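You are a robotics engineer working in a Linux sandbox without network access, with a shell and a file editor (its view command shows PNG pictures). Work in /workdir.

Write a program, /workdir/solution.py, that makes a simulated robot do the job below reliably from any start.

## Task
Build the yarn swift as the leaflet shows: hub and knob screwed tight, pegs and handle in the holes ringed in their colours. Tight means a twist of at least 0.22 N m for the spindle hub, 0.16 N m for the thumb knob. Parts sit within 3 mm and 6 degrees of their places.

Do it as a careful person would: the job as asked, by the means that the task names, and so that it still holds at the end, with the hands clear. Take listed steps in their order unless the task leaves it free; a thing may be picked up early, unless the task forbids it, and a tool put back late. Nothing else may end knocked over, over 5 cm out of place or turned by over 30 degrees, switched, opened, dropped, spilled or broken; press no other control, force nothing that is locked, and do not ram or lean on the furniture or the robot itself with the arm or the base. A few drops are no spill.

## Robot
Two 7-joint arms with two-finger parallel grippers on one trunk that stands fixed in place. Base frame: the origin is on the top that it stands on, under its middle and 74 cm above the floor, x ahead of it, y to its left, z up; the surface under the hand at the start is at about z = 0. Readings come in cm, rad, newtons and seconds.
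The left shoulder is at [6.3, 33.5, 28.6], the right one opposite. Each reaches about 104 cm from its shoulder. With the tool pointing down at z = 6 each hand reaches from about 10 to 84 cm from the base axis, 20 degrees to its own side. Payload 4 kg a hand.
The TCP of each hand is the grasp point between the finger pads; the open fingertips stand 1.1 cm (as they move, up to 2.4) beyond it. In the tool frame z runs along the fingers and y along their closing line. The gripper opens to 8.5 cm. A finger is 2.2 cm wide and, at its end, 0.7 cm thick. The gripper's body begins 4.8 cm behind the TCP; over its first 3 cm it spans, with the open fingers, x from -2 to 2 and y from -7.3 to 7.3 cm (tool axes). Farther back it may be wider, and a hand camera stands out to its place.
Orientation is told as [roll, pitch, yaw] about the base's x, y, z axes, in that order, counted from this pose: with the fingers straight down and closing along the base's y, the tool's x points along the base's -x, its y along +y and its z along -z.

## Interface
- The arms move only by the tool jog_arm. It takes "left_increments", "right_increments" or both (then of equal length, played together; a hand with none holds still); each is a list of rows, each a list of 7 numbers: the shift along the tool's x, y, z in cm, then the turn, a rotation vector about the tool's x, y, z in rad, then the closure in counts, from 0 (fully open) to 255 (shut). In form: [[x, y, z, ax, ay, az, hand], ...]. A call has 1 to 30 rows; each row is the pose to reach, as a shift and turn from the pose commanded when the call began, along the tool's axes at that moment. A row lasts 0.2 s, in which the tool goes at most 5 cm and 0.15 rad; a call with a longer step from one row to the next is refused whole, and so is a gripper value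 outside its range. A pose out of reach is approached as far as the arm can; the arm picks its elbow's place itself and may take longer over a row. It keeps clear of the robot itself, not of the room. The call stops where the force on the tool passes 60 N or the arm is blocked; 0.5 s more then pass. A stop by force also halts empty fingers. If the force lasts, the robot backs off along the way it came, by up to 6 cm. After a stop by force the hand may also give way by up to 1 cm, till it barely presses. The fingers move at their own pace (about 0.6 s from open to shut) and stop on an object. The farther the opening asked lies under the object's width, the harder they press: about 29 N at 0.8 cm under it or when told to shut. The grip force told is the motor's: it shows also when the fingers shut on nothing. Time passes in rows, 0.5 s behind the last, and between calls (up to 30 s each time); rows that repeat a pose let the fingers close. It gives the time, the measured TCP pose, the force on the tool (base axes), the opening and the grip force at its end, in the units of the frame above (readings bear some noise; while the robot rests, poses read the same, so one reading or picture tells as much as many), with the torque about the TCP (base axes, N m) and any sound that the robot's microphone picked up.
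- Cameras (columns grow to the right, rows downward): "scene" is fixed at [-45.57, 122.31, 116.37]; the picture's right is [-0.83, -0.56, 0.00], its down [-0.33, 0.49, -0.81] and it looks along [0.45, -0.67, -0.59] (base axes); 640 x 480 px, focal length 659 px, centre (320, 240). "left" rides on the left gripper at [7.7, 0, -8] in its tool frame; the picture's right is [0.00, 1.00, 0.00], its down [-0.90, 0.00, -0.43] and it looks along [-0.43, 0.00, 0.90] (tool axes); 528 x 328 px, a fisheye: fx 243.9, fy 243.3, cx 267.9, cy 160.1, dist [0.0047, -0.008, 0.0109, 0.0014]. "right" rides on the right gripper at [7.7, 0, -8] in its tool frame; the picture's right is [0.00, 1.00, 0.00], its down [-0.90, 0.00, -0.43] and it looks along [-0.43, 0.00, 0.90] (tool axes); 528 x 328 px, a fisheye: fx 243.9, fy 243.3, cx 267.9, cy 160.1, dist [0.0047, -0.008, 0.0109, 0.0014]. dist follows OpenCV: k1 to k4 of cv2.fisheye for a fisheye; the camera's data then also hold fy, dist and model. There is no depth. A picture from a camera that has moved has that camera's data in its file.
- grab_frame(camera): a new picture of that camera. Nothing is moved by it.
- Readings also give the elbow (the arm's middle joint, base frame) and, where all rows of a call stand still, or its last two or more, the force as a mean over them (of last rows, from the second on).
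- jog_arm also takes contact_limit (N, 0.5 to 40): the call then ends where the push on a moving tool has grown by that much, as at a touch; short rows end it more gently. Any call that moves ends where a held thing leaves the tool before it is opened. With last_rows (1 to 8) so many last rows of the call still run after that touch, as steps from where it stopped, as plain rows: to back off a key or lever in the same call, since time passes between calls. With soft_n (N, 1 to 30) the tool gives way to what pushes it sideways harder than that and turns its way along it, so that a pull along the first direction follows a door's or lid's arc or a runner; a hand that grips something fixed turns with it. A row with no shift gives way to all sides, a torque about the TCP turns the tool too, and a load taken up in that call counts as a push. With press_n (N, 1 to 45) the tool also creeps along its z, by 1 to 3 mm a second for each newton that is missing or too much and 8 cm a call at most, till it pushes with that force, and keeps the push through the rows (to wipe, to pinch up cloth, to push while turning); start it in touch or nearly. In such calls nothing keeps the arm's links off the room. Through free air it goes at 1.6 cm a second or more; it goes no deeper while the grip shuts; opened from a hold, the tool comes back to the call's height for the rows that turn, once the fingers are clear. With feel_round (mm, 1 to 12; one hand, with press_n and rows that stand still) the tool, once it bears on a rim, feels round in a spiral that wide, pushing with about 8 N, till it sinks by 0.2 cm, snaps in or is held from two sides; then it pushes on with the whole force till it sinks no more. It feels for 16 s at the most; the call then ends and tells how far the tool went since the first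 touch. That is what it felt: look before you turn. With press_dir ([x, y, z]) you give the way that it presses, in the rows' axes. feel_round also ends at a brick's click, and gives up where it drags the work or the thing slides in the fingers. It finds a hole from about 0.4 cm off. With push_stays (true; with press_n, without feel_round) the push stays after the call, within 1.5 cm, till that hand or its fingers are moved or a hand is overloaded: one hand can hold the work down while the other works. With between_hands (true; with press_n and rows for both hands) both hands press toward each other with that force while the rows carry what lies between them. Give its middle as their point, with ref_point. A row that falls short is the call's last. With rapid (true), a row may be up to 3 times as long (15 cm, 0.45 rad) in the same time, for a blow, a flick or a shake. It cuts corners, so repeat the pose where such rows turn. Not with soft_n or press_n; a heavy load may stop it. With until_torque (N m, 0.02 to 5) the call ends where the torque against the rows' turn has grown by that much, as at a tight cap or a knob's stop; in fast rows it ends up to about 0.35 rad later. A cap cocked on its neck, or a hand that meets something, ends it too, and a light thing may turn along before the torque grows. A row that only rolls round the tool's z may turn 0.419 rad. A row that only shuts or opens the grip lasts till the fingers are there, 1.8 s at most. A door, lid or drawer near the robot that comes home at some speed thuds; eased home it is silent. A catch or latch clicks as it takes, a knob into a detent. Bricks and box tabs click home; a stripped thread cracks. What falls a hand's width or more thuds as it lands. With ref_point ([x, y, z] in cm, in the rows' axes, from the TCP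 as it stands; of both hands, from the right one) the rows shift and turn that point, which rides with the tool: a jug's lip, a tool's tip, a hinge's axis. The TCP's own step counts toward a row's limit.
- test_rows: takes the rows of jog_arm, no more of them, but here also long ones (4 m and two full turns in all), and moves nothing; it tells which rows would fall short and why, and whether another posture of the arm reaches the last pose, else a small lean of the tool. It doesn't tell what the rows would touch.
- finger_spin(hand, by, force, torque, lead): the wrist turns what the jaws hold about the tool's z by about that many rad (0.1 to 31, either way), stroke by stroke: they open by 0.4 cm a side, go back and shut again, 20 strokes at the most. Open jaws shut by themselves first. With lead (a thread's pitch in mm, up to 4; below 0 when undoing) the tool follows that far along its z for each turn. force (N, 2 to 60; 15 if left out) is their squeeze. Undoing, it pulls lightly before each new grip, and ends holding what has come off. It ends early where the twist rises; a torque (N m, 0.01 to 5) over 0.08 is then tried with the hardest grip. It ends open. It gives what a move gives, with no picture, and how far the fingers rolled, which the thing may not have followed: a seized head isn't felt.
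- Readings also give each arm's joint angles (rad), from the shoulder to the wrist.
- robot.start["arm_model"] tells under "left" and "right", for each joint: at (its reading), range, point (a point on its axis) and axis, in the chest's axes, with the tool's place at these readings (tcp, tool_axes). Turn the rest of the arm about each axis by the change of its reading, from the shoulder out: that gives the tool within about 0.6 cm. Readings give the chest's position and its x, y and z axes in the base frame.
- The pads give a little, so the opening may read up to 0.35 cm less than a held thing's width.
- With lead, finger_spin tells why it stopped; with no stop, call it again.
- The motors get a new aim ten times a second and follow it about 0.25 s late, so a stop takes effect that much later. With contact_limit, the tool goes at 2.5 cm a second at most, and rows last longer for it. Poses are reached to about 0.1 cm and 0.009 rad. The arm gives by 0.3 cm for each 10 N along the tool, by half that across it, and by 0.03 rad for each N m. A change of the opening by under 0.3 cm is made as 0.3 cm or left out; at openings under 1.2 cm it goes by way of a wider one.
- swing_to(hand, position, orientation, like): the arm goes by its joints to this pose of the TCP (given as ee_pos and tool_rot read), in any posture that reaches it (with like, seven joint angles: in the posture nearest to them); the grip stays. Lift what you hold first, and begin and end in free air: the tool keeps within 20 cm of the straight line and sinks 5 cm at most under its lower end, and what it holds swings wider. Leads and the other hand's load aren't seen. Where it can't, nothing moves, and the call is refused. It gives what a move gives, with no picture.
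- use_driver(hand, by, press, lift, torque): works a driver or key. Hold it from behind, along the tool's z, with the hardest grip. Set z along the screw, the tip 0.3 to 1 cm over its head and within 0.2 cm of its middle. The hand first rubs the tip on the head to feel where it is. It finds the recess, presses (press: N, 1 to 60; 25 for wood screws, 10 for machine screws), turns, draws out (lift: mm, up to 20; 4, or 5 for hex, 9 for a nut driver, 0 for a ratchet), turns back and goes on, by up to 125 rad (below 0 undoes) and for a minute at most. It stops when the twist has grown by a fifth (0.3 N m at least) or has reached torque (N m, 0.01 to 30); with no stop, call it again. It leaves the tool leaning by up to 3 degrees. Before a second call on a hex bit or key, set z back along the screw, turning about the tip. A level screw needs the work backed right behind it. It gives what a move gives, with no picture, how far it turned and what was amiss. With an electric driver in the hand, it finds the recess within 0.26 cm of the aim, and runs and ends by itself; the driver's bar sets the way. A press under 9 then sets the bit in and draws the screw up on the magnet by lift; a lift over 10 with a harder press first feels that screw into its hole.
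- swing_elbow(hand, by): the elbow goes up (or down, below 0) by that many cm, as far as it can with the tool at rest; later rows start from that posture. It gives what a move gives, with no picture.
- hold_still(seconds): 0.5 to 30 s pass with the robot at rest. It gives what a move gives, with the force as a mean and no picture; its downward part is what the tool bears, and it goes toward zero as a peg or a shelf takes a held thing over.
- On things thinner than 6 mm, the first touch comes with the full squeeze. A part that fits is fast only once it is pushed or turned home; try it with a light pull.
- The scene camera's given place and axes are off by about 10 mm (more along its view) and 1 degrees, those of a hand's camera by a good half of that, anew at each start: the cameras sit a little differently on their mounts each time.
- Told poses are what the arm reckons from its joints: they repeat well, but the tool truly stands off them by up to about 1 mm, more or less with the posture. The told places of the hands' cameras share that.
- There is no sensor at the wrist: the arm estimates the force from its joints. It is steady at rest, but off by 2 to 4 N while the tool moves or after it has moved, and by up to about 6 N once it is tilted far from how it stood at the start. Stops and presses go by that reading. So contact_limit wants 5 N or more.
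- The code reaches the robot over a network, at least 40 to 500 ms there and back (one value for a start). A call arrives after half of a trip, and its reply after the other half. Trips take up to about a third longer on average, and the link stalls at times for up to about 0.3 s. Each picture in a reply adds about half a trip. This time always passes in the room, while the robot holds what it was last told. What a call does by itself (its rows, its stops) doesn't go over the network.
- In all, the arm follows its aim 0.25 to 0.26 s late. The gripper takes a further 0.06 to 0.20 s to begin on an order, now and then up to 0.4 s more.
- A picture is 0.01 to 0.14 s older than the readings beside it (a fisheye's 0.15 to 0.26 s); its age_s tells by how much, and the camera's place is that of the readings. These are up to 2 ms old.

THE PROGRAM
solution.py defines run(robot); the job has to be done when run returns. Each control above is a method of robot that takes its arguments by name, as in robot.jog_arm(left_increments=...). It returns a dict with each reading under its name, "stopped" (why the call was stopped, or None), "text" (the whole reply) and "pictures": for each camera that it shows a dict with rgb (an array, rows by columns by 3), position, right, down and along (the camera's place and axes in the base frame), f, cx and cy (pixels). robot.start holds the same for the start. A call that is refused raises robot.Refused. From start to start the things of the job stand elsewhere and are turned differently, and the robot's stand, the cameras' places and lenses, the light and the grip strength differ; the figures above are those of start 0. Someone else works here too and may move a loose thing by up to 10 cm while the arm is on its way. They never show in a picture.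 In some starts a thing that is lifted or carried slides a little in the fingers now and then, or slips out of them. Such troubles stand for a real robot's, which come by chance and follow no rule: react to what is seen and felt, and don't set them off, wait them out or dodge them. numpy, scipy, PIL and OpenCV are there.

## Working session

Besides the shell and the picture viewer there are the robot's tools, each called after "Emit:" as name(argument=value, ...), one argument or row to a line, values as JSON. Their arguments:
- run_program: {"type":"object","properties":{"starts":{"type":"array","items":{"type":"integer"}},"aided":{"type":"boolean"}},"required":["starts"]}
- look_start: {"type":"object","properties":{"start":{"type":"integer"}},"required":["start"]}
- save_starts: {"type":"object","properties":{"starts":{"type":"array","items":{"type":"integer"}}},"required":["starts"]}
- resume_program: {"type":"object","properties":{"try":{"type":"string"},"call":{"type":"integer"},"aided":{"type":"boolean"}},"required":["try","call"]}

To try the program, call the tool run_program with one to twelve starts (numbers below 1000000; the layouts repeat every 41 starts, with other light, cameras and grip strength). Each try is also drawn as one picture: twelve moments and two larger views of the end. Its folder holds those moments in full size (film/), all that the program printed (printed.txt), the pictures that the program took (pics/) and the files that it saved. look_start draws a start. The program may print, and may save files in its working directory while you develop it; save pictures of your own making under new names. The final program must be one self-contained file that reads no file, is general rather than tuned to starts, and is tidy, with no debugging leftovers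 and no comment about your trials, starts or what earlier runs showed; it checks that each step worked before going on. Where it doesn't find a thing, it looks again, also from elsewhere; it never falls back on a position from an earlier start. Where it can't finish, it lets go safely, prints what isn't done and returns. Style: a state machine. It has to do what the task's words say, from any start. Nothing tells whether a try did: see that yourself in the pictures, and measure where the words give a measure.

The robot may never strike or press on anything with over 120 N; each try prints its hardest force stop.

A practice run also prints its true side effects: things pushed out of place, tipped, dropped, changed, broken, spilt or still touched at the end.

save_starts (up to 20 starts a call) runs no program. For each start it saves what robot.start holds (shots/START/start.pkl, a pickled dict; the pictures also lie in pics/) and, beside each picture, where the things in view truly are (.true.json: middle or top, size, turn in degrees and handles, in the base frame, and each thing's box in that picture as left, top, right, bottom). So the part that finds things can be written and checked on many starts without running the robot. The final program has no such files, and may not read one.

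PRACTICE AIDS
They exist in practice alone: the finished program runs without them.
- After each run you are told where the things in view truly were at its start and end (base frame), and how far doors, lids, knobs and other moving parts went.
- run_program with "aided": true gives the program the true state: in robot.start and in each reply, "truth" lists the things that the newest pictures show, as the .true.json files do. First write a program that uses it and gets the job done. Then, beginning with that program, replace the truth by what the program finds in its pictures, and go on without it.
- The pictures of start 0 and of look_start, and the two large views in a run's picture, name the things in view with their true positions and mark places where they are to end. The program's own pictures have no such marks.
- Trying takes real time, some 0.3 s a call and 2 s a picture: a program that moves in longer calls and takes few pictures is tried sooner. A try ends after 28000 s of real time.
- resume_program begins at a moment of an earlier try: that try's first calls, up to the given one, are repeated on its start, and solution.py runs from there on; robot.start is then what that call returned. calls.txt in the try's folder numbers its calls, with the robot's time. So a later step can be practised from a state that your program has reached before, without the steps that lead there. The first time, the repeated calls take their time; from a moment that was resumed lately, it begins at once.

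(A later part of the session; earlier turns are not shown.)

```bash
cd /workdir; sed -n 1,345p src/h_build.py
```

```text
# ---------------------------------------------------------------- the state machine

State = enum.Enum("State", "SURVEY CALIBRATE CHOOSE_SITE PLAN PICK SLIDE CARRY SET_DOWN TIP_OVER INSERT SCREW CHECK "
                           "TURN_ARMS SHIFT_SWIFT INSPECT UNTANGLE RECOVER SEARCH GIVE_UP DONE")

SURVEY_POINTS = np.array([(36.0, 21.0, 44.0), (32.0, 17.0, 42.0)])
SWEEP = deg([90, 180, 270])
SEARCH_POINTS = [(36, 21), (36, -21), (38, 50), (38, -50), (20, 0), (48, 0), (5, 65), (5, -65)]
# Direction in degrees, radius and height about the arm's base, as for the left hand.
PARKING = [(60, 40, 34), (85, 40, 34), (60, 32, 36), (35, 30, 38), (110, 32, 36), (10, 28, 42), (-10, 27, 42), (-30, 27, 44)]
TROUBLES_PER_STEP, PATIENCE = 8, 2700.0  # so many mishaps at one step, and so many seconds in all
AT_THE_SWIFT = (State.INSERT, State.SCREW, State.CHECK, State.TURN_ARMS, State.SHIFT_SWIFT)
STROKE, SEATED = deg(235), 0.28
PALM = 4.87  # how far the palm lies behind the TCP
PALM_PRESS, PAD_PRESS = 0.75, 0.35  # how far the hand is sent on past a touch; the arm answers with about 23 N a cm


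def is_pressed_by_palm(part):
    return part.name == "spindle hub"


class Builder:
    """Each state is a method that returns the next state; a Trouble leads to RECOVER."""

    def __init__(self, robot):
        self.robot, self.readings = robot, dict(robot.start)
        self.hands = [Hand(robot, side, self.readings) for side in ("left", "right")]
        self.scene = Scene(self.hands)
        self.lookout = Lookout(self.scene)
        DEV["scene"] = self.scene  # dev
        self.todo = self.scene.todo
        self.hand, self.parked = None, set()
        self.move, self.fitting = None, False
        self.wanted_askew, self.wanted_shift = 0.0, None
        self.views = []
        self.calibrated, self.swift_lost = False, False
        self.put_off = set()
        self.troubles, self.shifts, self.surveys = 0, 0, 0

    def run(self, state=State.SURVEY):
        while state is not State.DONE:
            note(state.name, self.todo[0].part if self.todo else "")  # dev
            try:
                state = getattr(self, state.name.lower())()
            except Exception as trouble:  # whatever goes wrong, the hands have to let go and get clear
                print(f"{state.name}: {trouble}")
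                note("TROUBLE", state.name, trouble, "" if isinstance(trouble, Trouble) else "CRASH " + __import__("traceback").format_exc()); DEV["troubles"] = DEV.get("troubles", 0) + 1  # dev
                self.swift_lost |= state in AT_THE_SWIFT
                self.troubles += 1
                state = State.DONE if state is State.GIVE_UP else State.RECOVER if self.troubles <= TROUBLES_PER_STEP else State.GIVE_UP
        print("Not done: " + ", ".join(step.part for step in self.todo) if self.todo else "The yarn swift is built.")

    # ------------------------------------------------------------ getting about

    def use(self, hand):
        """Make this the hand at work, and park the other one out of its way."""
        for other in self.hands:
            if other is not hand and other not in self.parked:
                self.park(other)
        self.hand = hand
        self.parked.discard(hand)

    def park(self, hand):
        for direction, radius, height in PARKING:
            rest = np.array([hand.sign * deg(direction), radius, height, deg(115 if hand.here[3] < np.pi else 245), 0, 0])
            if self.scene.gap(gripper_boxes(FULL_OPENING), hand.place_of(rest), self.scene.obstacles(), 5) > 3 and self.travel(hand, rest):
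                self.parked.add(hand)
                return
        raise Trouble(f"found no way to park the {hand.side} hand")

    def travel(self, hand, end):
        """Go to the hand coordinates by a free way; says whether there was one."""
        route = self.scene.route(hand, hand.here, end, hand.opening, hand.load, hand.hold)
        if route is None or not hand.reaches(route):
            return False
        hand.follow(route, *((3.0, 0.11) if hand.load else ()))
        hand.raise_elbow()
        return True

    def untangle(self):
        """Bring the arm back into its plain posture, with the tool held out in line with the forearm, where that moves it least."""
        scene, hand = self.scene, max(self.hands, key=lambda hand: (hand.is_tangled, hand is self.hand))
        self.use(hand)
        side, obstacles = np.sign(np.pi - hand.here[3]), scene.obstacles()
        places = [np.array([hand.sign * direction, 52, 36, np.pi - side * np.pi / 2, 0, -side * deg(42)]) for direction in deg(np.arange(-60, 81, 20))]
        places.sort(key=lambda place: abs(place[0] - hand.here[0]))
        places = [place for place in places if scene.gap(gripper_boxes(hand.opening), hand.place_of(place), obstacles, 6) > 5][:3]
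        if any(self.travel(hand, place) for place in places):
            places = [hand.here] * int(hand.is_tangled)
        else:
            hand.probe(shifted(hand.pose, UP * (32 - hand.pose[2, 3])), 15, 0.5)
        if hand.is_tangled and (hand.pose[2, 3] < 22 or not any(map(hand.swing, places)) or hand.is_tangled):
            raise Trouble(f"found no way to untangle the {hand.side} arm")
        return State.SEARCH

    def hover(self, hand, point, height, twist):
        """Go to look down from over the point, as far as the hand reaches it and higher where something is in the way."""
        direction, radius = hand.coordinates(flat_pose(*point[:2]))[:2]
        obstacles = self.scene.obstacles()
        for lift, reach in itertools.product((0, 6, 12), (56, 48, 40)):
            end = np.array([direction, np.clip(radius, 31, reach), height + lift, twist, 0, 0])
            if self.scene.gap(gripper_boxes(hand.opening), hand.place_of(end), obstacles, 3) > 2.5:
                return self.travel(hand, end)
        return False

    def nearest_hand(self, point):
        return min(self.hands, key=lambda hand: abs(norm(point[:2] - hand.base[:2]) - 42) + 8 * (hand is not self.hand))

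    def sweep(self, hand, twists=SWEEP):
        return twists if hand.here[3] < np.pi else twists[::-1]

    def observe(self, busy=None):
        """Take a picture with the hand at work, and follow the loose things in it."""
        view = self.hand.look()
        self.views = [view]
        self.lookout.notice_changes(view, busy)
        return view

    def track_swift(self):
        """Follow the swift in the last picture, or else in another one from higher up; says whether the last one did."""
        hand, lookout = self.hand, self.lookout
        if lookout.track_swift(self.views):
            return True
        hand.follow([shifted(hand.pose, UP * 9)])
        self.observe(hand.load)
        if not lookout.track_swift(self.views) and not lookout.find_swift(self.views):
            self.swift_lost = True
            raise Trouble("the swift isn't where it stood")
        return False

    # ------------------------------------------------------------ the first look

    def survey(self):
        """Look over the whole table from high up, with both hands; a second time from elsewhere if the leaflet isn't seen."""
        sweeps, self.views = {hand: self.sweep(hand) for hand in self.hands}, []
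        point = SURVEY_POINTS[self.surveys % len(SURVEY_POINTS)]
        self.surveys += 1
        for k in range(len(SWEEP)):
            paths = {}
            for hand, twists in sweeps.items():
                hand.closure = 220
                end = hand.coordinates(pose(point * (1, hand.sign, 1), TOOL_DOWN))
                end[3] = twists[k]
                risen = hand.here + (0, 0, np.clip(32 - hand.here[2], 0, 8), 0, 0, 0)
                paths[hand] = densify([hand.pose] + [hand.place_of(c) for c in between([risen, end])])
            follow(paths)
            self.views += [hand.look(labelled=False) for hand in self.hands]
        self.parked.clear()
        self.lookout.survey(self.views)
        if self.scene.leaflet.pose is None and self.surveys < len(SURVEY_POINTS):
            raise Trouble("the leaflet isn't seen")
        return State.CALIBRATE if self.lookout.bars else State.SEARCH

    def calibrate(self):
        """Look at a bar from close by and from all sides, which tells how each camera sits on its hand."""
        for hand in self.hands:
            self.use(hand)
            bar = min(self.lookout.bars, key=lambda bar: abs(norm(bar.middle - hand.base) - 40))
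            for twist, height in zip(self.sweep(hand, deg([65, 140, 220, 295])), (9, 18, 9, 13)):
                if self.hover(hand, bar.middle, height, twist):
                    self.views.append(hand.look())
        matched = calibrate(self.lookout.bars, self.views, self.scene.things, (0.6, 0.3, 0.1))
        for hand in self.hands: note("mount", hand.side, hand.correction[:3, 3], np.degrees(rotvec(hand.correction)), matched)  # dev
        if matched < 0.5:
            self.views = []
            raise Trouble("the pictures of the bars don't agree")
        for part in self.scene.loose:
            if part.shape.is_turned and part.hole is None:
                part.pose = None
        self.lookout.seek(self.views, 0.65)
        self.calibrated = True
        return State.SEARCH

    def search(self):
        """Look for whatever is lost where it was last seen, and for what is needed now all over the table as well."""
        lookout, scene = self.lookout, self.scene
        places = [part.last_seen for part in self.missing if part.last_seen is not None]
        places = [scene.site[:3, 3]] * self.swift_lost + places if scene.built else places
        for k, point in enumerate(map(np.array, places + SEARCH_POINTS)):
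            if k >= len(places) and self.calibrated:
                self.put_off.update(lookout.lost)
            if not self.missing and not self.swift_lost:
                break
            self.look_round(point)
            self.swift_lost = self.swift_lost and not (lookout.track_swift(self.views) or lookout.find_swift(self.views))
            lookout.seek(self.views, 0.6 if k < len(places) else 0.68)
        if self.missing or self.swift_lost:
            self.troubles += 2
            raise Trouble("didn't find the " + ", the ".join([part.name for part in self.missing] + ["swift"] * self.swift_lost))
        return State.CALIBRATE if not self.calibrated else State.PLAN if scene.built else State.CHOOSE_SITE

    @property
    def missing(self):
        """The lost things, but for those that were looked for in vain and aren't needed yet."""
        due = self.todo[0].part if self.todo else None
        at_hand = any(part.name == due and part.pose is not None for part in self.scene.loose)
        needed = [] if at_hand else [due] + ["peg block"] * (due == "skein peg")
        return [part for part in self.lookout.lost if part not in self.put_off or part.name in needed or not self.scene.built]

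    def look_round(self, point):
        """Take pictures of the point from three sides."""
        hand, self.views = self.nearest_hand(point), []
        self.use(hand)
        hand.open(1.2)
        for twist in self.sweep(hand):
            if self.hover(hand, point, 22, twist):
                self.views.append(hand.look())

    def choose_site(self):
        scene = self.scene
        scene.site, stays = scene.best_site()
        if stays and not scene.blockers(self.todo[0]):
            self.build_in(scene.part("studded foot bar"))
        return State.PLAN

    # ------------------------------------------------------------ one part after the other

    def build_in(self, part):
        self.scene.loose.remove(part)
        self.scene.built.append(part)
        part.step = self.todo.pop(0)
        if part.step.entry:
            part.pose = flat_pose(*self.scene.place(part.step)[:3, 3], part.yaw)
        self.troubles = self.shifts = 0
        note("BUILT", part.name)  # dev

    def is_on_thread(self, part):
        step = self.todo[0]
        return step.thread and part.name == step.part and self.scene.lift(part, step) < step.thread + 0.2

    def plan(self):
        """Choose the next move: clear the way, fit the next part, or first put it where it can be gripped for that."""
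        scene = self.scene
        if any(hand.is_tangled for hand in self.hands):
            return State.UNTANGLE
        if self.missing or self.swift_lost:
            return State.SEARCH
        if not self.todo:
            return State.INSPECT
        if self.readings["time_s"] > PATIENCE:
            return State.GIVE_UP
        step = self.todo[0]
        parts = [part for part in scene.things if part in scene.loose and part.name == step.part]
        parts.sort(key=lambda part: scene.room_of(part, FOOTPRINTS))
        for part in parts if step.entry else ():
            if not step.thread and scene.lift(part, step) < SEATED:
                self.build_in(part)
                return State.PLAN
            self.fitting = True
            if self.is_on_thread(part):
                if self.choose(part, [(0.0, part.pose)], True, lifted=False):
                    return State.PICK
                raise Trouble(f"found no way to the {part.name} on its thread")
        blockers = scene.blockers(step)
        if self.shifts < 6 and any(self.choose_spot(part) for part in blockers):
            return State.PICK
        if any(scene.room_of(part, [step.part]) < -2.3 and (part.cloud[:, 2].max() > scene.place(step)[2, 3]) for part in blockers):
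            raise Trouble(f"can't clear the place of the {step.part}")
        self.fitting = True
        if any(self.choose(part, scene.seats(step, part), step.thread > 0) for part in parts):
            return State.PICK
        neighbours = [other for other in scene.things if other in scene.loose and other.name not in (step.part, "skein peg")
                      and is_near(other, parts[0])]
        parts[0].dead_ends.append(parts[0].pose)
        if self.shifts < 10 and any(self.choose_spot(part) for part in parts[:1] + neighbours):
            return State.PICK
        angle = scene.freeing_turn(parts[0])
        if self.shifts < 10 and angle is not None:
            self.wanted_askew = scene.askew + angle
            return State.TURN_ARMS
        self.wanted_shift = scene.freeing_shift(parts[0])
        if self.shifts < 10 and self.wanted_shift is not None:
            return State.SHIFT_SWIFT
        parts[0].lose()
        raise Trouble(f"found no way to take the {step.part}")

    def choose_spot(self, part):
        """Plan to put the part somewhere else on the table."""
        scene, self.fitting = self.scene, False
        if part.shape.is_turned:
            found = any(self.choose(part, scene.spots(part, lying)) for lying in (False, True)[:1 + (not part.upright)])
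        else:
            found = self.choose(part, scene.spots(part)) or self.choose(part, scene.slides(part), lifted=False)
        self.shifts += found
        return found

    def choose(self, part, goals, straight=False, lifted=True):
        """Take the best move of the part to one of the goals for which the way is free and in reach."""
        scene = self.scene
        for move in itertools.islice(scene.moves(part, goals, self.hand, straight, lifted), 16):
            hand, grasp, place = move.hand, part.pose @ inverse(move.hold), move.goal @ inverse(move.hold)
            self.use(hand)
            approach = scene.route(hand, hand.here, hand.coordinates(shifted(grasp, UP * LOOK_HEIGHT)), move.opening)
            carry = approach and ([place] * scene.can_slide(move) if not lifted else scene.route(
                hand, hand.coordinates(grasp), hand.coordinates(self.over(place)), move.width, part, move.hold))
            note("   try", part.name, hand.side, DEV["cost"], "from", hand.coordinates(grasp), "to", hand.coordinates(place), "open", move.opening, bool(approach), bool(carry))  # dev
            if carry and hand.reaches(approach) and hand.reaches([*approach, *[grasp] * 3, *carry, *[place] * 3]):
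                self.move = move
                return True
        return False

    def over(self, tool):
        """Where the load is carried before it is lowered to that tool pose."""
        return self.todo[0].lookout_pose(tool) if self.fitting else shifted(tool, UP * 2.5)

    def take(self):
        """Go over the move's part, look at it closely and grip it; says False if it has to be planned anew."""
        part, hand, hold, width, opening = self.move[:5]
        scene = self.scene
        scene.tried.append((hand, part.pose @ inverse(hold)))
        hand.open(opening)
        if not self.travel(hand, hand.coordinates(shifted(part.pose @ inverse(hold), UP * LOOK_HEIGHT))):
            raise Trouble(f"found no way to the {part.name}")
        before, view = part.pose, self.observe(part)
        if part.pose is None or part in scene.built and not self.track_swift():
            return False
        if part in scene.loose and not self.lookout.confirm(part, view):
            self.lookout.lose(part)
            raise Trouble(f"the {part.name} isn't where it was")
        grasp = part.pose @ inverse(hold)
        if self.missing or norm(part.pose[:3, 3] - before[:3, 3]) > 1.5 or scene.shaft_gap(grasp, opening, scene.obstacles(part)) < 0.05:
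            self.troubles += 0.3
            return False
        hand.follow([shifted(grasp, UP * (LOOK_HEIGHT - 1))])
        short = hand.probe(grasp, 8, 0.5)
        if short > 0.3:
            if part in scene.loose:
                self.lookout.lose(part)
            raise Trouble(f"the fingers met something {short:.1f} cm above the {part.name}")
        note("   grasp off", hand.pose[:3, 3] - grasp[:3, 3])  # dev
        hand.grip(part, width)
        return True

    def pick(self):
        if not self.take():
            return State.PLAN
        hand = self.hand
        if self.is_on_thread(hand.load):
            self.regrip(hand.load.pose[2, 3])
            return State.SCREW
        if not self.move.lifted:
            return State.SLIDE
        hand.hold = shifted(hand.hold, -np.array([0, apply(hand.hold, hand.load.shape.middle)[1], 0]))
        hand.follow([shifted(hand.pose, UP * 1.5)], 0.75)
```

```bash
cd /workdir; sed -n 345,680p src/h_build.py
```

```text
        hand.follow([shifted(hand.pose, UP * 1.5)], 0.75)
        return State.CARRY

    def slide(self):
        """Draw the load along the table to its goal, and let go of it."""
        hand, part = self.hand, self.hand.load
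        hand.follow([shifted(hand.pose, self.move.goal[:3, 3] - part.pose[:3, 3])], 0.8)
        self.leave(part)
        return State.PLAN

    def carry(self):
        """Bring the load over its goal."""
        hand, step = self.hand, self.todo[0]
        if not self.travel(hand, hand.coordinates(self.over(self.move.goal @ inverse(hand.hold)))):
            raise Trouble(f"found no way to carry the {hand.load.name}")
        return State.INSERT if self.fitting and step.entry else State.SET_DOWN

    def measure_hold(self, view):
        hand = self.hand
        if not self.lookout.measure_hold(hand, view):
            raise Trouble(f"the {hand.load.name} isn't seen between the fingers")

    def aim(self, goals):
        """The tool pose that brings the load, as it is held now, to the nearest of the goals that has room."""
        hand, scene = self.hand, self.scene
        options = [(cost + 2 * norm(rotvec(inverse(hand.load.pose) @ move.goal)), move)
                   for cost, move in scene.goal_costs(self.move._replace(hold=hand.hold), goals)]
        obstacles = scene.obstacles(hand.load)
        for _, move in sorted(options, key=lambda option: option[0]):
            if scene.drop_room(move, obstacles) < np.inf:
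                self.move = move
                return move.goal @ inverse(move.hold)
        return None

    def approach(self, tool, height):
        """Hold the load at that height above its goal."""
        hand, above = self.hand, shifted(tool, UP * height)
        change = inverse(hand.pose) @ above
        if norm(rotvec(change)) < 0.1 and norm(change[:3, 3]) < 5:
            hand.follow([pose(np.r_[above[:2, 3], max(above[2, 3], hand.pose[2, 3] - 1)], above[:3, :3]), above], 1.0)
        elif not self.travel(hand, hand.coordinates(above)):
            raise Trouble(f"found no way to bring the {hand.load.name} into line")

    def let_go(self):
        hand = self.hand
        hand.open(self.move.width + 1.0)
        hand.follow([shifted(hand.pose, UP * 1.0), shifted(hand.pose, UP * LOOK_HEIGHT)], 2.0)

    def leave(self, part):
        """Let go of the part on the table and see where it stands; says whether it is there."""
        self.let_go()
        part.pose = resting(part.shape, self.move.goal[:3, :3], *part.middle[:2])
        if not self.lookout.confirm(part, self.observe(part)):
            part.lose()
        return part.pose is not None

    def set_down(self):
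        """Lower the load onto the table."""
        hand, part, goal = self.hand, self.hand.load, self.move.goal
        self.measure_hold(self.observe(part))
        if part.shape.is_turned:
            rotation = righted(part.pose, np.pi / 2 * (goal[2, 2] < 0.7))
            middle = apply(goal, part.shape.middle)
            goals = [(0.0, resting(part.shape, turn(UP * yaw) @ rotation, *middle[:2])) for yaw in deg(np.arange(0, 360, 30))]
        else:
            goals = [(0.0, goal)]
        tool = self.aim(goals)
        if tool is None:
            tool = shifted(hand.pose, -UP * part.cloud[:, 2].min())
        self.approach(tool, 1.2)
        short = hand.probe(shifted(tool, -UP * 0.6), 5.5, 0.2) - 0.6
        note("   set down", short)  # dev
        if short > 1.0:
            raise Trouble(f"the {part.name} met something {short:.1f} cm above the table")
        if is_tipped(part, goal):
            return State.TIP_OVER
        if self.leave(part) and self.fitting:
            self.build_in(part)
            self.scene.site = part.pose
        return State.PLAN

    def tip_over(self):
        """Draw the fingers back along the table, so that the upper one tips the bar over the edge on which it stands."""
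        hand, part = self.hand, self.hand.load
        hand.open(self.move.width + 0.6)
        part.lose()
        back = shifted(hand.pose, -4.5 * heading(azimuth(hand.pose[:3, 2])) + UP * 0.3)
        hand.follow([back], 0.5)
        hand.follow([shifted(back, UP * LOOK_HEIGHT)], 2.0)
        return State.SEARCH

    def insert(self):
        """Line the load up with its place, seen in one picture with it, and lower it there.

        What a picture tells least well is the distance, so further attempts aim a little nearer to the camera and farther.
        """
        hand, part, step, scene = self.hand, self.hand.load, self.todo[0], self.scene
        for nudge in (0, 0.15, -0.15, 0.3, -0.3):
            for is_first, gap in ((True, 0.8), (False, 0.3)):
                view = self.observe(part)
                if is_first or not step.has_tenon:
                    self.measure_hold(view)
                self.track_swift()
                if is_first and part.name == "winding handle":
                    self.lookout.find_crank(self.views)
                seats = scene.seats(step, part)
                tool = self.aim(seats if part.shape.is_turned else [min(seats, key=lambda seat: abs(wrap(azimuth(seat[1][:, 0]) - part.yaw)))])
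                if tool is None or step.thread and tool[2, 2] > -0.975:
                    raise Trouble(f"the {part.name} has turned too far in the fingers")
                tool = shifted(tool, nudge * heading(azimuth(tool[:3, 0])))
                self.approach(tool, step.entry - step.thread + gap)
            note("   over", (hand.pose[:3, 3] - tool[:3, 3]))  # dev
            if self.plug(tool, step) if step.has_tenon else self.lower(tool, step):
                self.move = self.move._replace(lifted=False)
                return State.SCREW if step.thread else State.CHECK
            above = step.lookout_pose(tool)
            hand.follow([pose(np.r_[hand.pose[:2, 3], above[2, 3]], tool[:3, :3]), above], 0.7)
        raise Trouble(f"the {part.name} doesn't go into its place")

    def lower(self, tool, step):
        """Lower the load by touch, feeling round where it bears on a rim; says whether it gets down to its place.

        An arm that has canted in the fingers sticks just above it, and sinks the rest of the way when it is let go.
        """
        hand = self.hand
        short = hand.probe(shifted(tool, -UP * 0.7), 5.5, 0.25) - 0.7
        note("   lowered", short, hand.reading("ft_force"))  # dev
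        for _ in range(2):
            if short > 0.25:
                hand.jog(hand.rows([hand.pose] * 5), press_n=7, feel_round=3, press_dir=list(-hand.pose[2, :3]))
                short = hand.pose[2, 3] - tool[2, 3]
                note("   felt", short, hand.pose[:2, 3] - tool[:2, 3])  # dev
        return short < (0.8 if step.part in ARMS else 0.35)

    def plug(self, tool, step):
        """Lower a tenon most of the way into its hole; says whether it goes in.

        The arm gives way too easily to be felt, so a picture tells. Its hole moves outwards as it is pushed down;
        a tenon that bears on the rim is drawn that way and back, so that the arm can spring up round it.
        """
        hand, scene = self.hand, self.scene
        outwards = heading(azimuth(scene.place(step)[:3, 3] - scene.site[:3, 3]))
        short = hand.probe(shifted(tool, UP * 0.35 + outwards * 0.04), 5.5, 0.2)
        sag = self.lookout.sag(step, self.observe(hand.load))
        note("   plugged", short, "sag", sag, hand.reading("ft_force"), truth(hand.load)); first = hand.pose  # dev
        if short + sag > 0.3:
            hand.follow([shifted(hand.pose, outwards * way) for way in (0.3, -0.15, 0.05)], 0.04)
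            sag = self.lookout.sag(step, self.observe(hand.load))
            note("   rubbed", short, "sag", sag, hand.reading("ft_force"), (hand.pose - first)[:3, 3], truth(hand.load))  # dev
        return short + sag < 0.45

    def screw(self):
        """Turn the part down its thread stroke by stroke, pressing so that the foot stays put, and tighten it."""
        hand, part, step = self.hand, self.hand.load, self.todo[0]
        seat = self.scene.place(step)[2, 3]
        level, turned = min(seat + step.thread, part.pose[2, 3]), 0.0
        hand.jog(hand.rows([shifted(hand.pose, -UP * 0.2)]))
        while turned < step.thread / PITCH + 4:
            before = hand.here[3]
            stopped = self.stroke(np.clip(before - TWIST_LOW, 0.1, STROKE), ROW_TURN, 1.3 * step.tight if level < seat + 0.3 else None)
            turns = max(0.5, before - hand.here[3]) / (2 * np.pi)
            level = hand.pose[2, 3] + PALM - SPINDLE_LENGTH if turned and is_pressed_by_palm(part) else max(seat, level - PITCH * turns)
            turned += turns
            note("   stroke", np.degrees(before - hand.here[3]), "turns", turned, "at", hand.pose[:3, 3], hand.reading("ft_force"), hand.reading("torque"), hand.opening, hand.reading("elbow")); self.peek()  # dev
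            if stopped and self.tighten(step, level):
                return State.CHECK
            self.regrip(level)
        raise Trouble(f"the {part.name} doesn't get tight")

    def peek(self):  # dev
        if DEV["truth"] and abs(self.hand.here[3] - TWIST_LOW) > 0.7: self.hand.look(False); note("      ", [(t["name"][:5], t["yaw"], t["centre"][2]) for t in DEV["truth"] if t["name"] in ("spindle hub", "thumb knob", "studded foot bar", "lower arm")])  # dev

    def stroke(self, angle, pace, twist=None):
        """Turn the load clockwise, following its thread; says whether the twist against it grew by that much."""
        hand = self.hand
        axis, count = pose(hand.load.pose[:3, 3]), int(angle / pace) + 1
        poses = [axis @ flat_pose(0, 0, -PITCH * a / (2 * np.pi), -a) @ inverse(axis) @ hand.pose for a in np.linspace(0, angle, count + 1)[1:]]
        stop = hand.jog(hand.rows(poses), **({"until_torque": twist} if twist else {}))
        if stop and "torque" not in stop:
            raise Trouble(f"the hand can't turn on ({stop})")
        return stop is not None

    def regrip(self, level, twist=TWIST_HIGH):
        """Let go of the part whose underside is at that level, roll back to that twist, grip it again and press on it.

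        The hub is pressed with the palm on its spindle, which leaves all of the pads' friction for the twist.
        """
        hand, part = self.hand, self.hand.load
        width, low, _ = GRIPS[part.name]
        yaw = tool_angles(hand.pose)[0]
        back = max(0.0, twist - hand.here[3])
        part.pose = flat_pose(*part.pose[:2, 3], level, part.yaw)
        by_palm = is_pressed_by_palm(part)
        press = PALM_PRESS if by_palm and level < self.scene.place(self.todo[0])[2, 3] + 0.3 else PAD_PRESS
        grasp = tool_pose(part.pose[:3, 3] + UP * (SPINDLE_LENGTH - PALM if by_palm else low + fingertip(width)), yaw)
        hand.open(width + 1.3)
        above, count = shifted(grasp, UP * (0.8 + PALM_PRESS)), int(back / 0.2) + 1
        rolls = [above @ flat_pose(0, 0, 0, -back * k / count) for k in range(1, count + 1)]
        if hand.jog(hand.rows(densify([hand.pose, above]) + rolls)):
            raise Trouble("the hand can't roll back")
        hand.raise_elbow()
        grasp = grasp @ flat_pose(0, 0, 0, -back)
        hand.jog(hand.rows([shifted(grasp, UP * lift) for lift in ((0.3, 0.0, -press / 2, -press) if by_palm else (0.3, 0.0))]))
        hand.grip(part, width)
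        if not by_palm:
            hand.jog(hand.rows([shifted(hand.pose, -UP * press)]))

    def tighten(self, step, level):
        """Turn on slowly as hard as the pads hold; says whether the part stands up to more than its twist, before and twice after."""
        proof = 1.15 * step.tight
        for angle, twist in ((0.4, proof), (0.4, None), (0.4, None), (0.28, proof), (0.28, proof)):
            self.regrip(level, deg(150))
            before = self.hand.here[3]  # dev
            held = self.stroke(angle, 0.05, twist)
            note("   tighten", twist, held, np.degrees(before - self.hand.here[3]), self.hand.pose[:3, 3], self.hand.reading("ft_force"), self.hand.reading("torque"), self.hand.opening); self.peek()  # dev
            if twist and not held:
                return False
        return True

    def check(self):
        """Let go, and see that the part sits in its place."""
        part, step = self.hand.load, self.todo[0]
        self.let_go()
        self.observe(part)
        self.track_swift()
        height = self.lookout.height_over(part, step, self.views)
        if height is None:
            part.pose = self.scene.place(step)
            part.lose()
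            raise Trouble(f"the {part.name} isn't in its place")
        if height > SEATED:
            raise Trouble(f"the {part.name} sits {height:.1f} cm too high")
        self.build_in(part)
        return State.PLAN

    # ------------------------------------------------------------ the end

    def inspect(self):
        """Look at the whole swift from two sides: are the pegs and the handle in, and the arms over the foot bars?"""
        scene = self.scene
        hand = self.nearest_hand(scene.site[:3, 3])
        self.use(hand)
        hand.open(1.2)
        self.views = [hand.look() for twist in self.sweep(hand, deg([110, 230])) if self.hover(hand, scene.site[:3, 3], 30, twist)]
        self.track_swift()
        for part in scene.built[8:]:
            score, sight = likeness(part, self.views, scene.things)
            note("   inspect", part.name, score, sight)  # dev
            if sight > 0.3 and score < 0.35:
                scene.built.remove(part)
                scene.loose.append(part)
                self.todo.append(min(STEPS[8:], key=lambda step: norm((scene.place(step) - part.pose)[:3, 3])))
                part.lose()
        if self.todo:
            raise Trouble("something has come out of its hole")
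        note("   askew", np.degrees(scene.askew))  # dev
        if abs(scene.askew) > deg(2.5) and self.shifts < 8:
            self.wanted_askew = 0.0
            return State.TURN_ARMS
        self.park(hand)
        return State.DONE

    def turn_arms(self):
        """Turn the arms about the spindle: back over the foot bars, or out of the way of a part that has fallen."""
        def angle():
            return np.clip(wrap(self.wanted_askew - scene.askew, np.pi), -0.8, 0.8)

        scene, lookout = self.scene, self.lookout
        self.shifts += 1
        if not any(self.choose(arm, [(0.0, scene.about_spindle(angle()) @ arm.pose)], lifted=False) for arm in scene.arms):
            raise Trouble("found no way to turn the arms")
        if self.take():
            hand, whole = self.hand, angle()
            hand.load = None
            hand.follow([scene.about_spindle(whole * k / 12) @ hand.pose for k in range(1, 13)])
            lookout.move_swift(lookout.riders("lower arm") + lookout.riders("upper arm"), scene.about_spindle(whole))
            self.let_go()
        return State.PLAN

    def shift_swift(self):
        """Draw the whole swift along the table, away from a part that has fallen into one of its corners."""
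        scene, shift = self.scene, self.wanted_shift
        self.shifts += 1
        if not any(self.choose(bar, [(0.0, shifted(bar.pose, shift))], lifted=False) for bar in scene.built[::-1] if bar.name in BARS):
            raise Trouble("found no way to shift the swift")
        if self.take():
            self.hand.load = None
            self.hand.follow([shifted(self.hand.pose, shift)], 0.4)
            self.lookout.move_swift(scene.built, pose(shift))
            self.let_go()
            self.observe()
            self.track_swift()
        return State.PLAN

    # ------------------------------------------------------------ when something goes wrong

    def recover(self):
        """Put down what is held, or else get clear and look again."""
        hand, self.views = self.hand, []
        if hand is None:
            return State.SURVEY
        hand.raise_elbow()
        if hand.load and not self.move.lifted:
            part = hand.load
            self.let_go()
            part.lose()
        if hand.load:
            part, self.fitting = hand.load, False
            hand.probe(shifted(hand.pose, UP * 5), 15, 0.5)
            if any(self.aim(self.scene.spots(part, lying)) is not None for lying in (False, True)[:1 + part.shape.is_turned]):
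                return State.CARRY
            raise Trouble(f"found no place to put the {part.name} down")
        if hand.opening > 0.45 and hand.closure == SHUT:
            hand.open(hand.opening + 1.0)
        hand.probe(shifted(hand.pose, UP * np.clip(16 - hand.pose[2, 3], 0, LOOK_HEIGHT)), 15, 0.5)
        return State.UNTANGLE if hand.is_tangled and self.scene.table is not None else State.SEARCH

    def give_up(self):
        """Lower what is held till it rests, let go of it, and draw back."""
        hand = self.hand
        if hand and hand.load:
            hand.probe(shifted(hand.pose, -UP * hand.load.cloud[:, 2].min()), 6, 0.5)
            self.let_go()
        if hand:
            self.park(hand)
        return State.DONE


def run(robot):
    Builder(robot).run()
```

```bash
cd /workdir; cat src/g_watch.py
```

```text
# ---------------------------------------------------------------- keeping the scene up to date

SEARCH_ORDER = (*ARMS, "peg block", *BARS[2:], "spindle hub", "thumb knob", "winding handle", "bearing ring", "skein peg")
NUDGED = (0.3, 0.3, 0, 0, 0, 0.05)
IN_HAND = (0.15, 0.1, 0.15, 0.003, 0.03, 0.003)
SLID_IN_HAND = (1.0, 0.1, 1.0, 0.01, 0.3, 0.01)
SLIDE_DOUBT = 0.35  # by how much a slid pose has to suit the picture better before it is believed


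class Lookout:
    """Brings the scene in line with the pictures."""

    def __init__(self, scene):
        self.scene = scene
        self.block_holes = BLOCK_HOLES[:4]

    @property
    def lost(self):
        scene = self.scene
        pegs_due = [part for part in scene.loose if part.name == "skein peg" and part.last_seen is None]
        parts = [part for part in [scene.block, *scene.loose] if part.pose is None and (scene.block.pose is not None or part not in pegs_due)]
        return sorted(parts, key=lambda part: SEARCH_ORDER.index(part.name))

    @property
    def bars(self):
        return [part for part in self.scene.things if part.name in BARS]

    def is_plausible(self, part):
        """Whether the part is on the table, apart from all other things, and lies against one of them if it is off the top."""
        others = [other for other in self.scene.things if other is not part]
        points = np.vstack([other.cloud for other in others])
        near = points[norm(points - part.middle) < part.shape.size.max() / 2 + 3]
        is_borne = part.cloud[:, 2].min() < 1.0 or norm(near[:, None] - part.cloud[::3]).min(initial=np.inf) < 1.8
        is_apart = (norm(near - part.middle).min(initial=np.inf) > (0.2 if part.has_fallen else 1.15)
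                    and all(norm(other.middle - part.middle) > 1.3 for other in others if other.name == part.name))
        return self.scene.on_table(part.middle, -1) and is_borne and is_apart

    def survey(self, views):
        """Find the table, the leaflet and the parts, correcting the cameras roughly on the way."""
        scene = self.scene
        for part in [scene.leaflet, scene.block, *scene.loose]:
            part.pose = part.last_seen = part.hole = None
        for hand in scene.hands:
            hand.table_tint = table_tint([view for view in views if view.hand is hand])
        for view in views:
            view.label()
        self.find_room(views)
        arms = [scene.part(name) for name in ARMS]
        for arm in arms:
            find(arm, views, scene.things, self.is_plausible, 0.3, stances(arm.shape)[:1])
        calibrate(self.bars, views, scene.things, (1.5, 0.8, 0.4))
        for arm in arms:
            arm.pose = None
        self.seek(views, 0.6, [part for part in self.lost if not part.shape.is_turned])
        calibrate(self.bars, views, scene.things, (0.6, 0.3))
        self.find_room(views)
        self.seek(views, 0.65)

    def find_room(self, views):
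        scene = self.scene
        scene.table = find_table(views)
        scene.leaflet.pose = find_leaflet(views, azimuth(scene.table[:, 0]))
        for hand in scene.hands:
            hand.table = scene.table

    def seek(self, views, least, parts=None):
        """Search the views for what is lost."""
        for part in parts or self.lost:
            if part is self.scene.block:
                self.find_block(views, least)
            elif not part.has_fallen:
                find(part, views, self.scene.things, self.is_plausible, least)
                note("find", part.name, part.pose is not None and part.middle, truth(part))  # dev
            elif not self.find_in_place(part, views):
                self.find_fallen(part, views, least)

    def find_fallen(self, part, views, least):
        """Search for a part that may lie any way up: on the table, else on something low, else on the swift's arms."""
        scene, best = self.scene, (least, None)
        for height in (0, 2.4, ARM_LEVEL + ARM_HEIGHT)[:2 + (len(scene.built) > 4)] if len(views) > 1 else ():
            rests = [shifted(stance, UP * height) for stance in stances(part.shape)]
            part.pose = None
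            score = find(part, views, scene.things, self.is_plausible, best[0] + 0.04 * (height > 0), rests, ASKEW if height else ON_TABLE)
            note("find fallen", part.name, height, score, part.pose is not None and part.middle, truth(part))  # dev
            best = max(best, (score, part.pose), key=lambda entry: entry[0])
            if best[0] > 0.82:
                break
        part.pose = best[1]
        if part.pose is not None:
            score = settle(part, views, scene.things)
            note("   settled", part.middle, part.pose[2, :3], truth(part))  # dev
            if score < least - 0.15 or not self.is_plausible(part):
                part.pose = None

    def find_in_place(self, part, views):
        """Look for a part that was lost near its place in the swift."""
        scene, step = self.scene, self.scene.todo[0]
        if part.name == step.part and step.entry and norm((part.last_seen - scene.place(step)[:3, 3])[:2]) < 4:
            if self.height_over(part, step, views, 0.68) is None:
                part.pose = None
        return part.pose is not None

    def find_block(self, views, least):
        """Find the peg block, and the holes in which its pegs stand."""
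        scene, block = self.scene, self.scene.block
        pegs = [part for part in scene.loose if part.name == "skein peg" and part.pose is None and part.last_seen is None]
        block.shape = filled_block(self.block_holes)
        score = find(block, views, scene.things, self.is_plausible, least)
        block.shape = SHAPES["peg block"]
        note("find block", score, block.pose is not None and block.middle, truth(block))  # dev
        if block.pose is not None:
            places = {x: block.pose @ flat_pose(x, 0, BLOCK_HEIGHT - TENON) for x in BLOCK_HOLES}
            holes = sorted(places, key=lambda x: -likeness(Part("skein peg", places[x]), views, scene.things)[0])
            for peg, x in zip(pegs, holes):
                peg.pose, peg.hole = places[x], x

    def lose(self, part):
        """Mark the part as lost; the peg block and the pegs in it are lost together."""
        if part is self.scene.block or part.hole is not None:
            pegs = [peg for peg in self.scene.loose if peg.hole is not None]
            part, self.block_holes = self.scene.block, [peg.hole for peg in pegs]
            for peg in pegs:
                peg.pose, peg.hole = None, None
        part.lose()

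    def confirm(self, part, view):
        """Refine the part's pose from a close view; says whether it is there."""
        before, others = part.pose, self.scene.things
        spread = (0.5, 0.5, 0, 0, 0, 0.02 if part.name != "thumb knob" and part.shape.is_turned and part.upright else 0.2)
        matched = fit(part, [view], others, spread, (1.0, 0.4, 0.15))
        score, sight = likeness(part, [view], others)
        note("confirm", part.name, "matched", matched, "like", score, "sight", sight, "moved", part.pose[:2, 3] - before[:2, 3], truth(part))  # dev
        if matched < 0.45 or score < 0.6:
            part.pose = before
        return part.pose is not before

    def notice_changes(self, view, busy):
        """Follow the loose things near the camera, and mark those as lost whose places are bare."""
        scene = self.scene
        for part in [scene.block, *scene.loose]:
            if part is busy or part.pose is None or part.hole is not None or norm(part.cloud[::10] - view.eye).min() > 35:
                continue
            score, sight = likeness(part, [view], scene.things)
            if sight > 0.3 and score < 0.3:
                note("gone?", part.name, score, sight, truth(part))  # dev
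                self.lose(part)
            elif sight > 0.3 and part is not scene.block:
                before = part.pose
                if fit(part, [view], scene.things, NUDGED, (0.8, 0.3)) < 0.5:
                    part.pose = before

    def riders(self, arm):
        return [part for part in self.scene.built if part.name == arm or part.shape.is_turned and part.step.on == arm]

    def set_swift(self, poses):
        for part, T in zip(self.scene.built, poses):
            part.pose = T
        self.scene.site = poses[0]

    def move_swift(self, parts, motion):
        self.set_swift([motion @ part.pose if part in parts else part.pose for part in self.scene.built])

    def track_swift(self, views):
        """Refine the pose of what is built, whose arms may have turned; says whether it is there."""
        scene, built = self.scene, self.scene.built
        if not built:
            return True
        lower, upper = self.riders("lower arm"), self.riders("upper arm")
        before = [part.pose for part in built]
        best = (0.0, before)
        for reaches, slack in (((0.5, 0.2, 0.1), 1), ((2.5, 1.0, 0.4, 0.15), 5)):
            self.set_swift(before)
            if lower and slack > 1:
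                self.best_turn(lower + upper, views)
            axis = built[0].pose
            groups = [(built, axis, (0.3 * slack, 0.3 * slack, 0, 0, 0, 0.03 * slack)), (lower + upper, axis, (0, 0, 0, 0, 0, 0.1)),
                      (lower, axis, (0.02, 0.02, 0, 0, 0, 0.01)), (upper, axis, (0.02, 0.02, 0, 0, 0, 0.01))]
            matched = fit_groups(built, views, scene.things, [group for group in groups if group[0]], reaches)
            scores, sights = np.array([likeness(part, views, scene.things) for part in built if part.name in BARS]).T
            score = np.average(scores, weights=sights ** 2)
            note("   swift matched", matched, "like", score, truth(*[p for p in built if p.name in BARS and p.name[0] != "c"]))  # dev
            if (score > 0.55 or matched > 0.85) and matched > max(0.45, best[0] + 0.05):
                best = (matched, [part.pose for part in built])
            if best[0] > 0.7:
                break
        self.set_swift(best[1])
        return best[0] > 0

    def best_turn(self, parts, views):
        """Turn the parts about the spindle to where the pictures show the arms."""
        axis, scores = self.scene.built[0].pose, []
        notch = axis @ flat_pose(0, 0, 0, deg(6)) @ inverse(axis)
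        self.move_swift(parts, np.linalg.matrix_power(inverse(notch), 15))
        for k in range(-14, 16):
            self.move_swift(parts, notch)
            scores.append(sum(likeness(part, views, self.scene.things)[0] for part in parts if part.name in BARS) - 0.015 * abs(k))
        self.move_swift(parts, np.linalg.matrix_power(inverse(notch), 29 - int(np.argmax(scores))))

    def find_swift(self, views):
        """Search for what is built by its uppermost bar."""
        scene = self.scene
        bar = [part for part in scene.built if part.name in BARS][-1]
        model, others = Part(bar.name), [part for part in scene.things if part not in scene.built]
        find(model, views, others, lambda part: norm(part.middle - bar.middle) < 25, 0.45, [pose(UP * bar.pose[2, 3])])
        if model.pose is None:
            return False
        flip = np.pi * (abs(wrap(model.yaw - bar.yaw)) > np.pi / 2)
        shift = model.pose @ flat_pose(0, 0, 0, flip) @ inverse(bar.pose)
        self.move_swift(scene.built, shift)
        found = self.track_swift(views)
        if not found:
            self.move_swift(scene.built, inverse(shift))
        return found

    def find_crank(self, views):
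        """Reverse the upper arm if the pictures show its red ring at the other end, or none at this one."""
        arm, evidence = self.scene.part("upper arm"), 0.0
        ring = np.array([heading(angle) * 0.9 + (0, 0, ARM_HEIGHT) for angle in deg(np.arange(0, 360, 30))])
        for view, end in itertools.product(views, (1, -1)):
            points = apply(arm.pose, ring + (end * HANDLE_HOLE, 0, 0))
            labels = view.labels_at(view.project(points)[None])[0]
            distance = norm(points - view.eye)
            first_met = cast(view.eye, (points - view.eye) / distance[:, None], [part.body for part in self.scene.things])[0]
            in_sight = (labels != HIDDEN) & (first_met > distance - 0.3) & (distance < 25)
            evidence += end * np.sum((labels[in_sight] == RED) - 0.3)
            trace("      crank end", end, in_sight.sum(), (labels[in_sight] == RED).sum(), distance.mean())  # dev
        note("   crank", evidence)  # dev
        if evidence < -1.5:
            arm.pose = arm.pose @ flat_pose(0, 0, 0, np.pi)

    def measure_hold(self, hand, view):
        """Refine how the load sits between the fingers, where it may have slid or turned; says whether it is seen there."""
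        part, others = hand.load, self.scene.things
        pad, before = hand.pose @ pose((0, 0, fingertip(hand.opening) - 1.0)), part.pose
        matched = fit(part, [view], others, IN_HAND, (0.4, 0.15, 0.1), pad, 8)
        best = (matched + likeness(part, [view], others)[0], part.pose)
        first = best[0]  # dev
        if matched < 0.75:
            starts = []
            for pitch, x, z in itertools.product(deg(np.arange(-80, 81, 10)), (-0.8, 0, 0.8), (0, 0.8)):
                part.pose = pad @ motion([x, 0, z, 0, pitch, 0]) @ inverse(pad) @ before
                starts.append((likeness(part, [view], others)[0] - 0.1 * abs(pitch), part.pose))
            least = best[0] + SLIDE_DOUBT
            for _, part.pose in [best] + sorted(starts, key=lambda start: -start[0])[:4]:
                score = fit(part, [view], others, SLID_IN_HAND, (1.0, 0.4, 0.15), pad) + likeness(part, [view], others)[0]
                if score > max(least, best[0]):
                    best = (score, part.pose)
        part.pose = best[1]
        change = inverse(pad) @ part.pose @ inverse(before) @ pad  # dev
        note("   hold", first, best[0], "slid", change[:3, 3], np.degrees(rotvec(change)[1]), truth(part))  # dev
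        hand.hold = inverse(hand.pose) @ part.pose
        return best[0] > 0.9

    def sag(self, step, view):
        """How far the step's hole lies below its level: a tenon that bears on the rim pushes its arm down."""
        scene, arm = self.scene, self.scene.part(step.on)
        before = arm.pose
        fit(arm, [view], scene.things, (0.1, 0.1, 0.05, 0.01, 0.1, 0.03), (1.0, 0.4, 0.15))
        sunk, arm.pose = scene.place(step)[2, 3], before
        return scene.place(step)[2, 3] - sunk

    def height_over(self, part, step, views, least=0.55):
        """How far the part sits above its place, on the upright line through it; None if it isn't seen there."""
        scene, starts = self.scene, []
        others = [other for other in scene.things if other is not part]
        place = scene.place(step)
        is_reversed = part.pose is not None and not part.shape.is_turned and part.pose[:3, 0] @ place[:3, 0] < 0
        flips = deg([0, 15, 30]) if part.name == "thumb knob" else (np.pi * is_reversed,)
        for lift, flip in itertools.product(np.arange(0, step.entry + 0.3, 0.5), flips):
            part.pose = place @ flat_pose(0, 0, lift, flip)
            starts.append((likeness(part, views, others)[0] - 0.03 * lift, part.pose))
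        part.pose = max(starts, key=lambda start: start[0])[1]
        spread = (0.03, 0.03, 0.5, 0.01, 0.01, 0.01 if part.shape.is_turned and part.name != "thumb knob" else 0.2)
        matched = fit(part, views, others, spread, (0.8, 0.3, 0.1), pose(part.pose[:3, 3]))
        score, sight = likeness(part, views, others)
        note("   sits", part.name, part.pose[:3, 3] - place[:3, 3], "matched", matched, "like", score, sight, truth(part))  # dev
        return part.pose[2, 3] - place[2, 3] if matched > least - 0.1 and score > least else None
```

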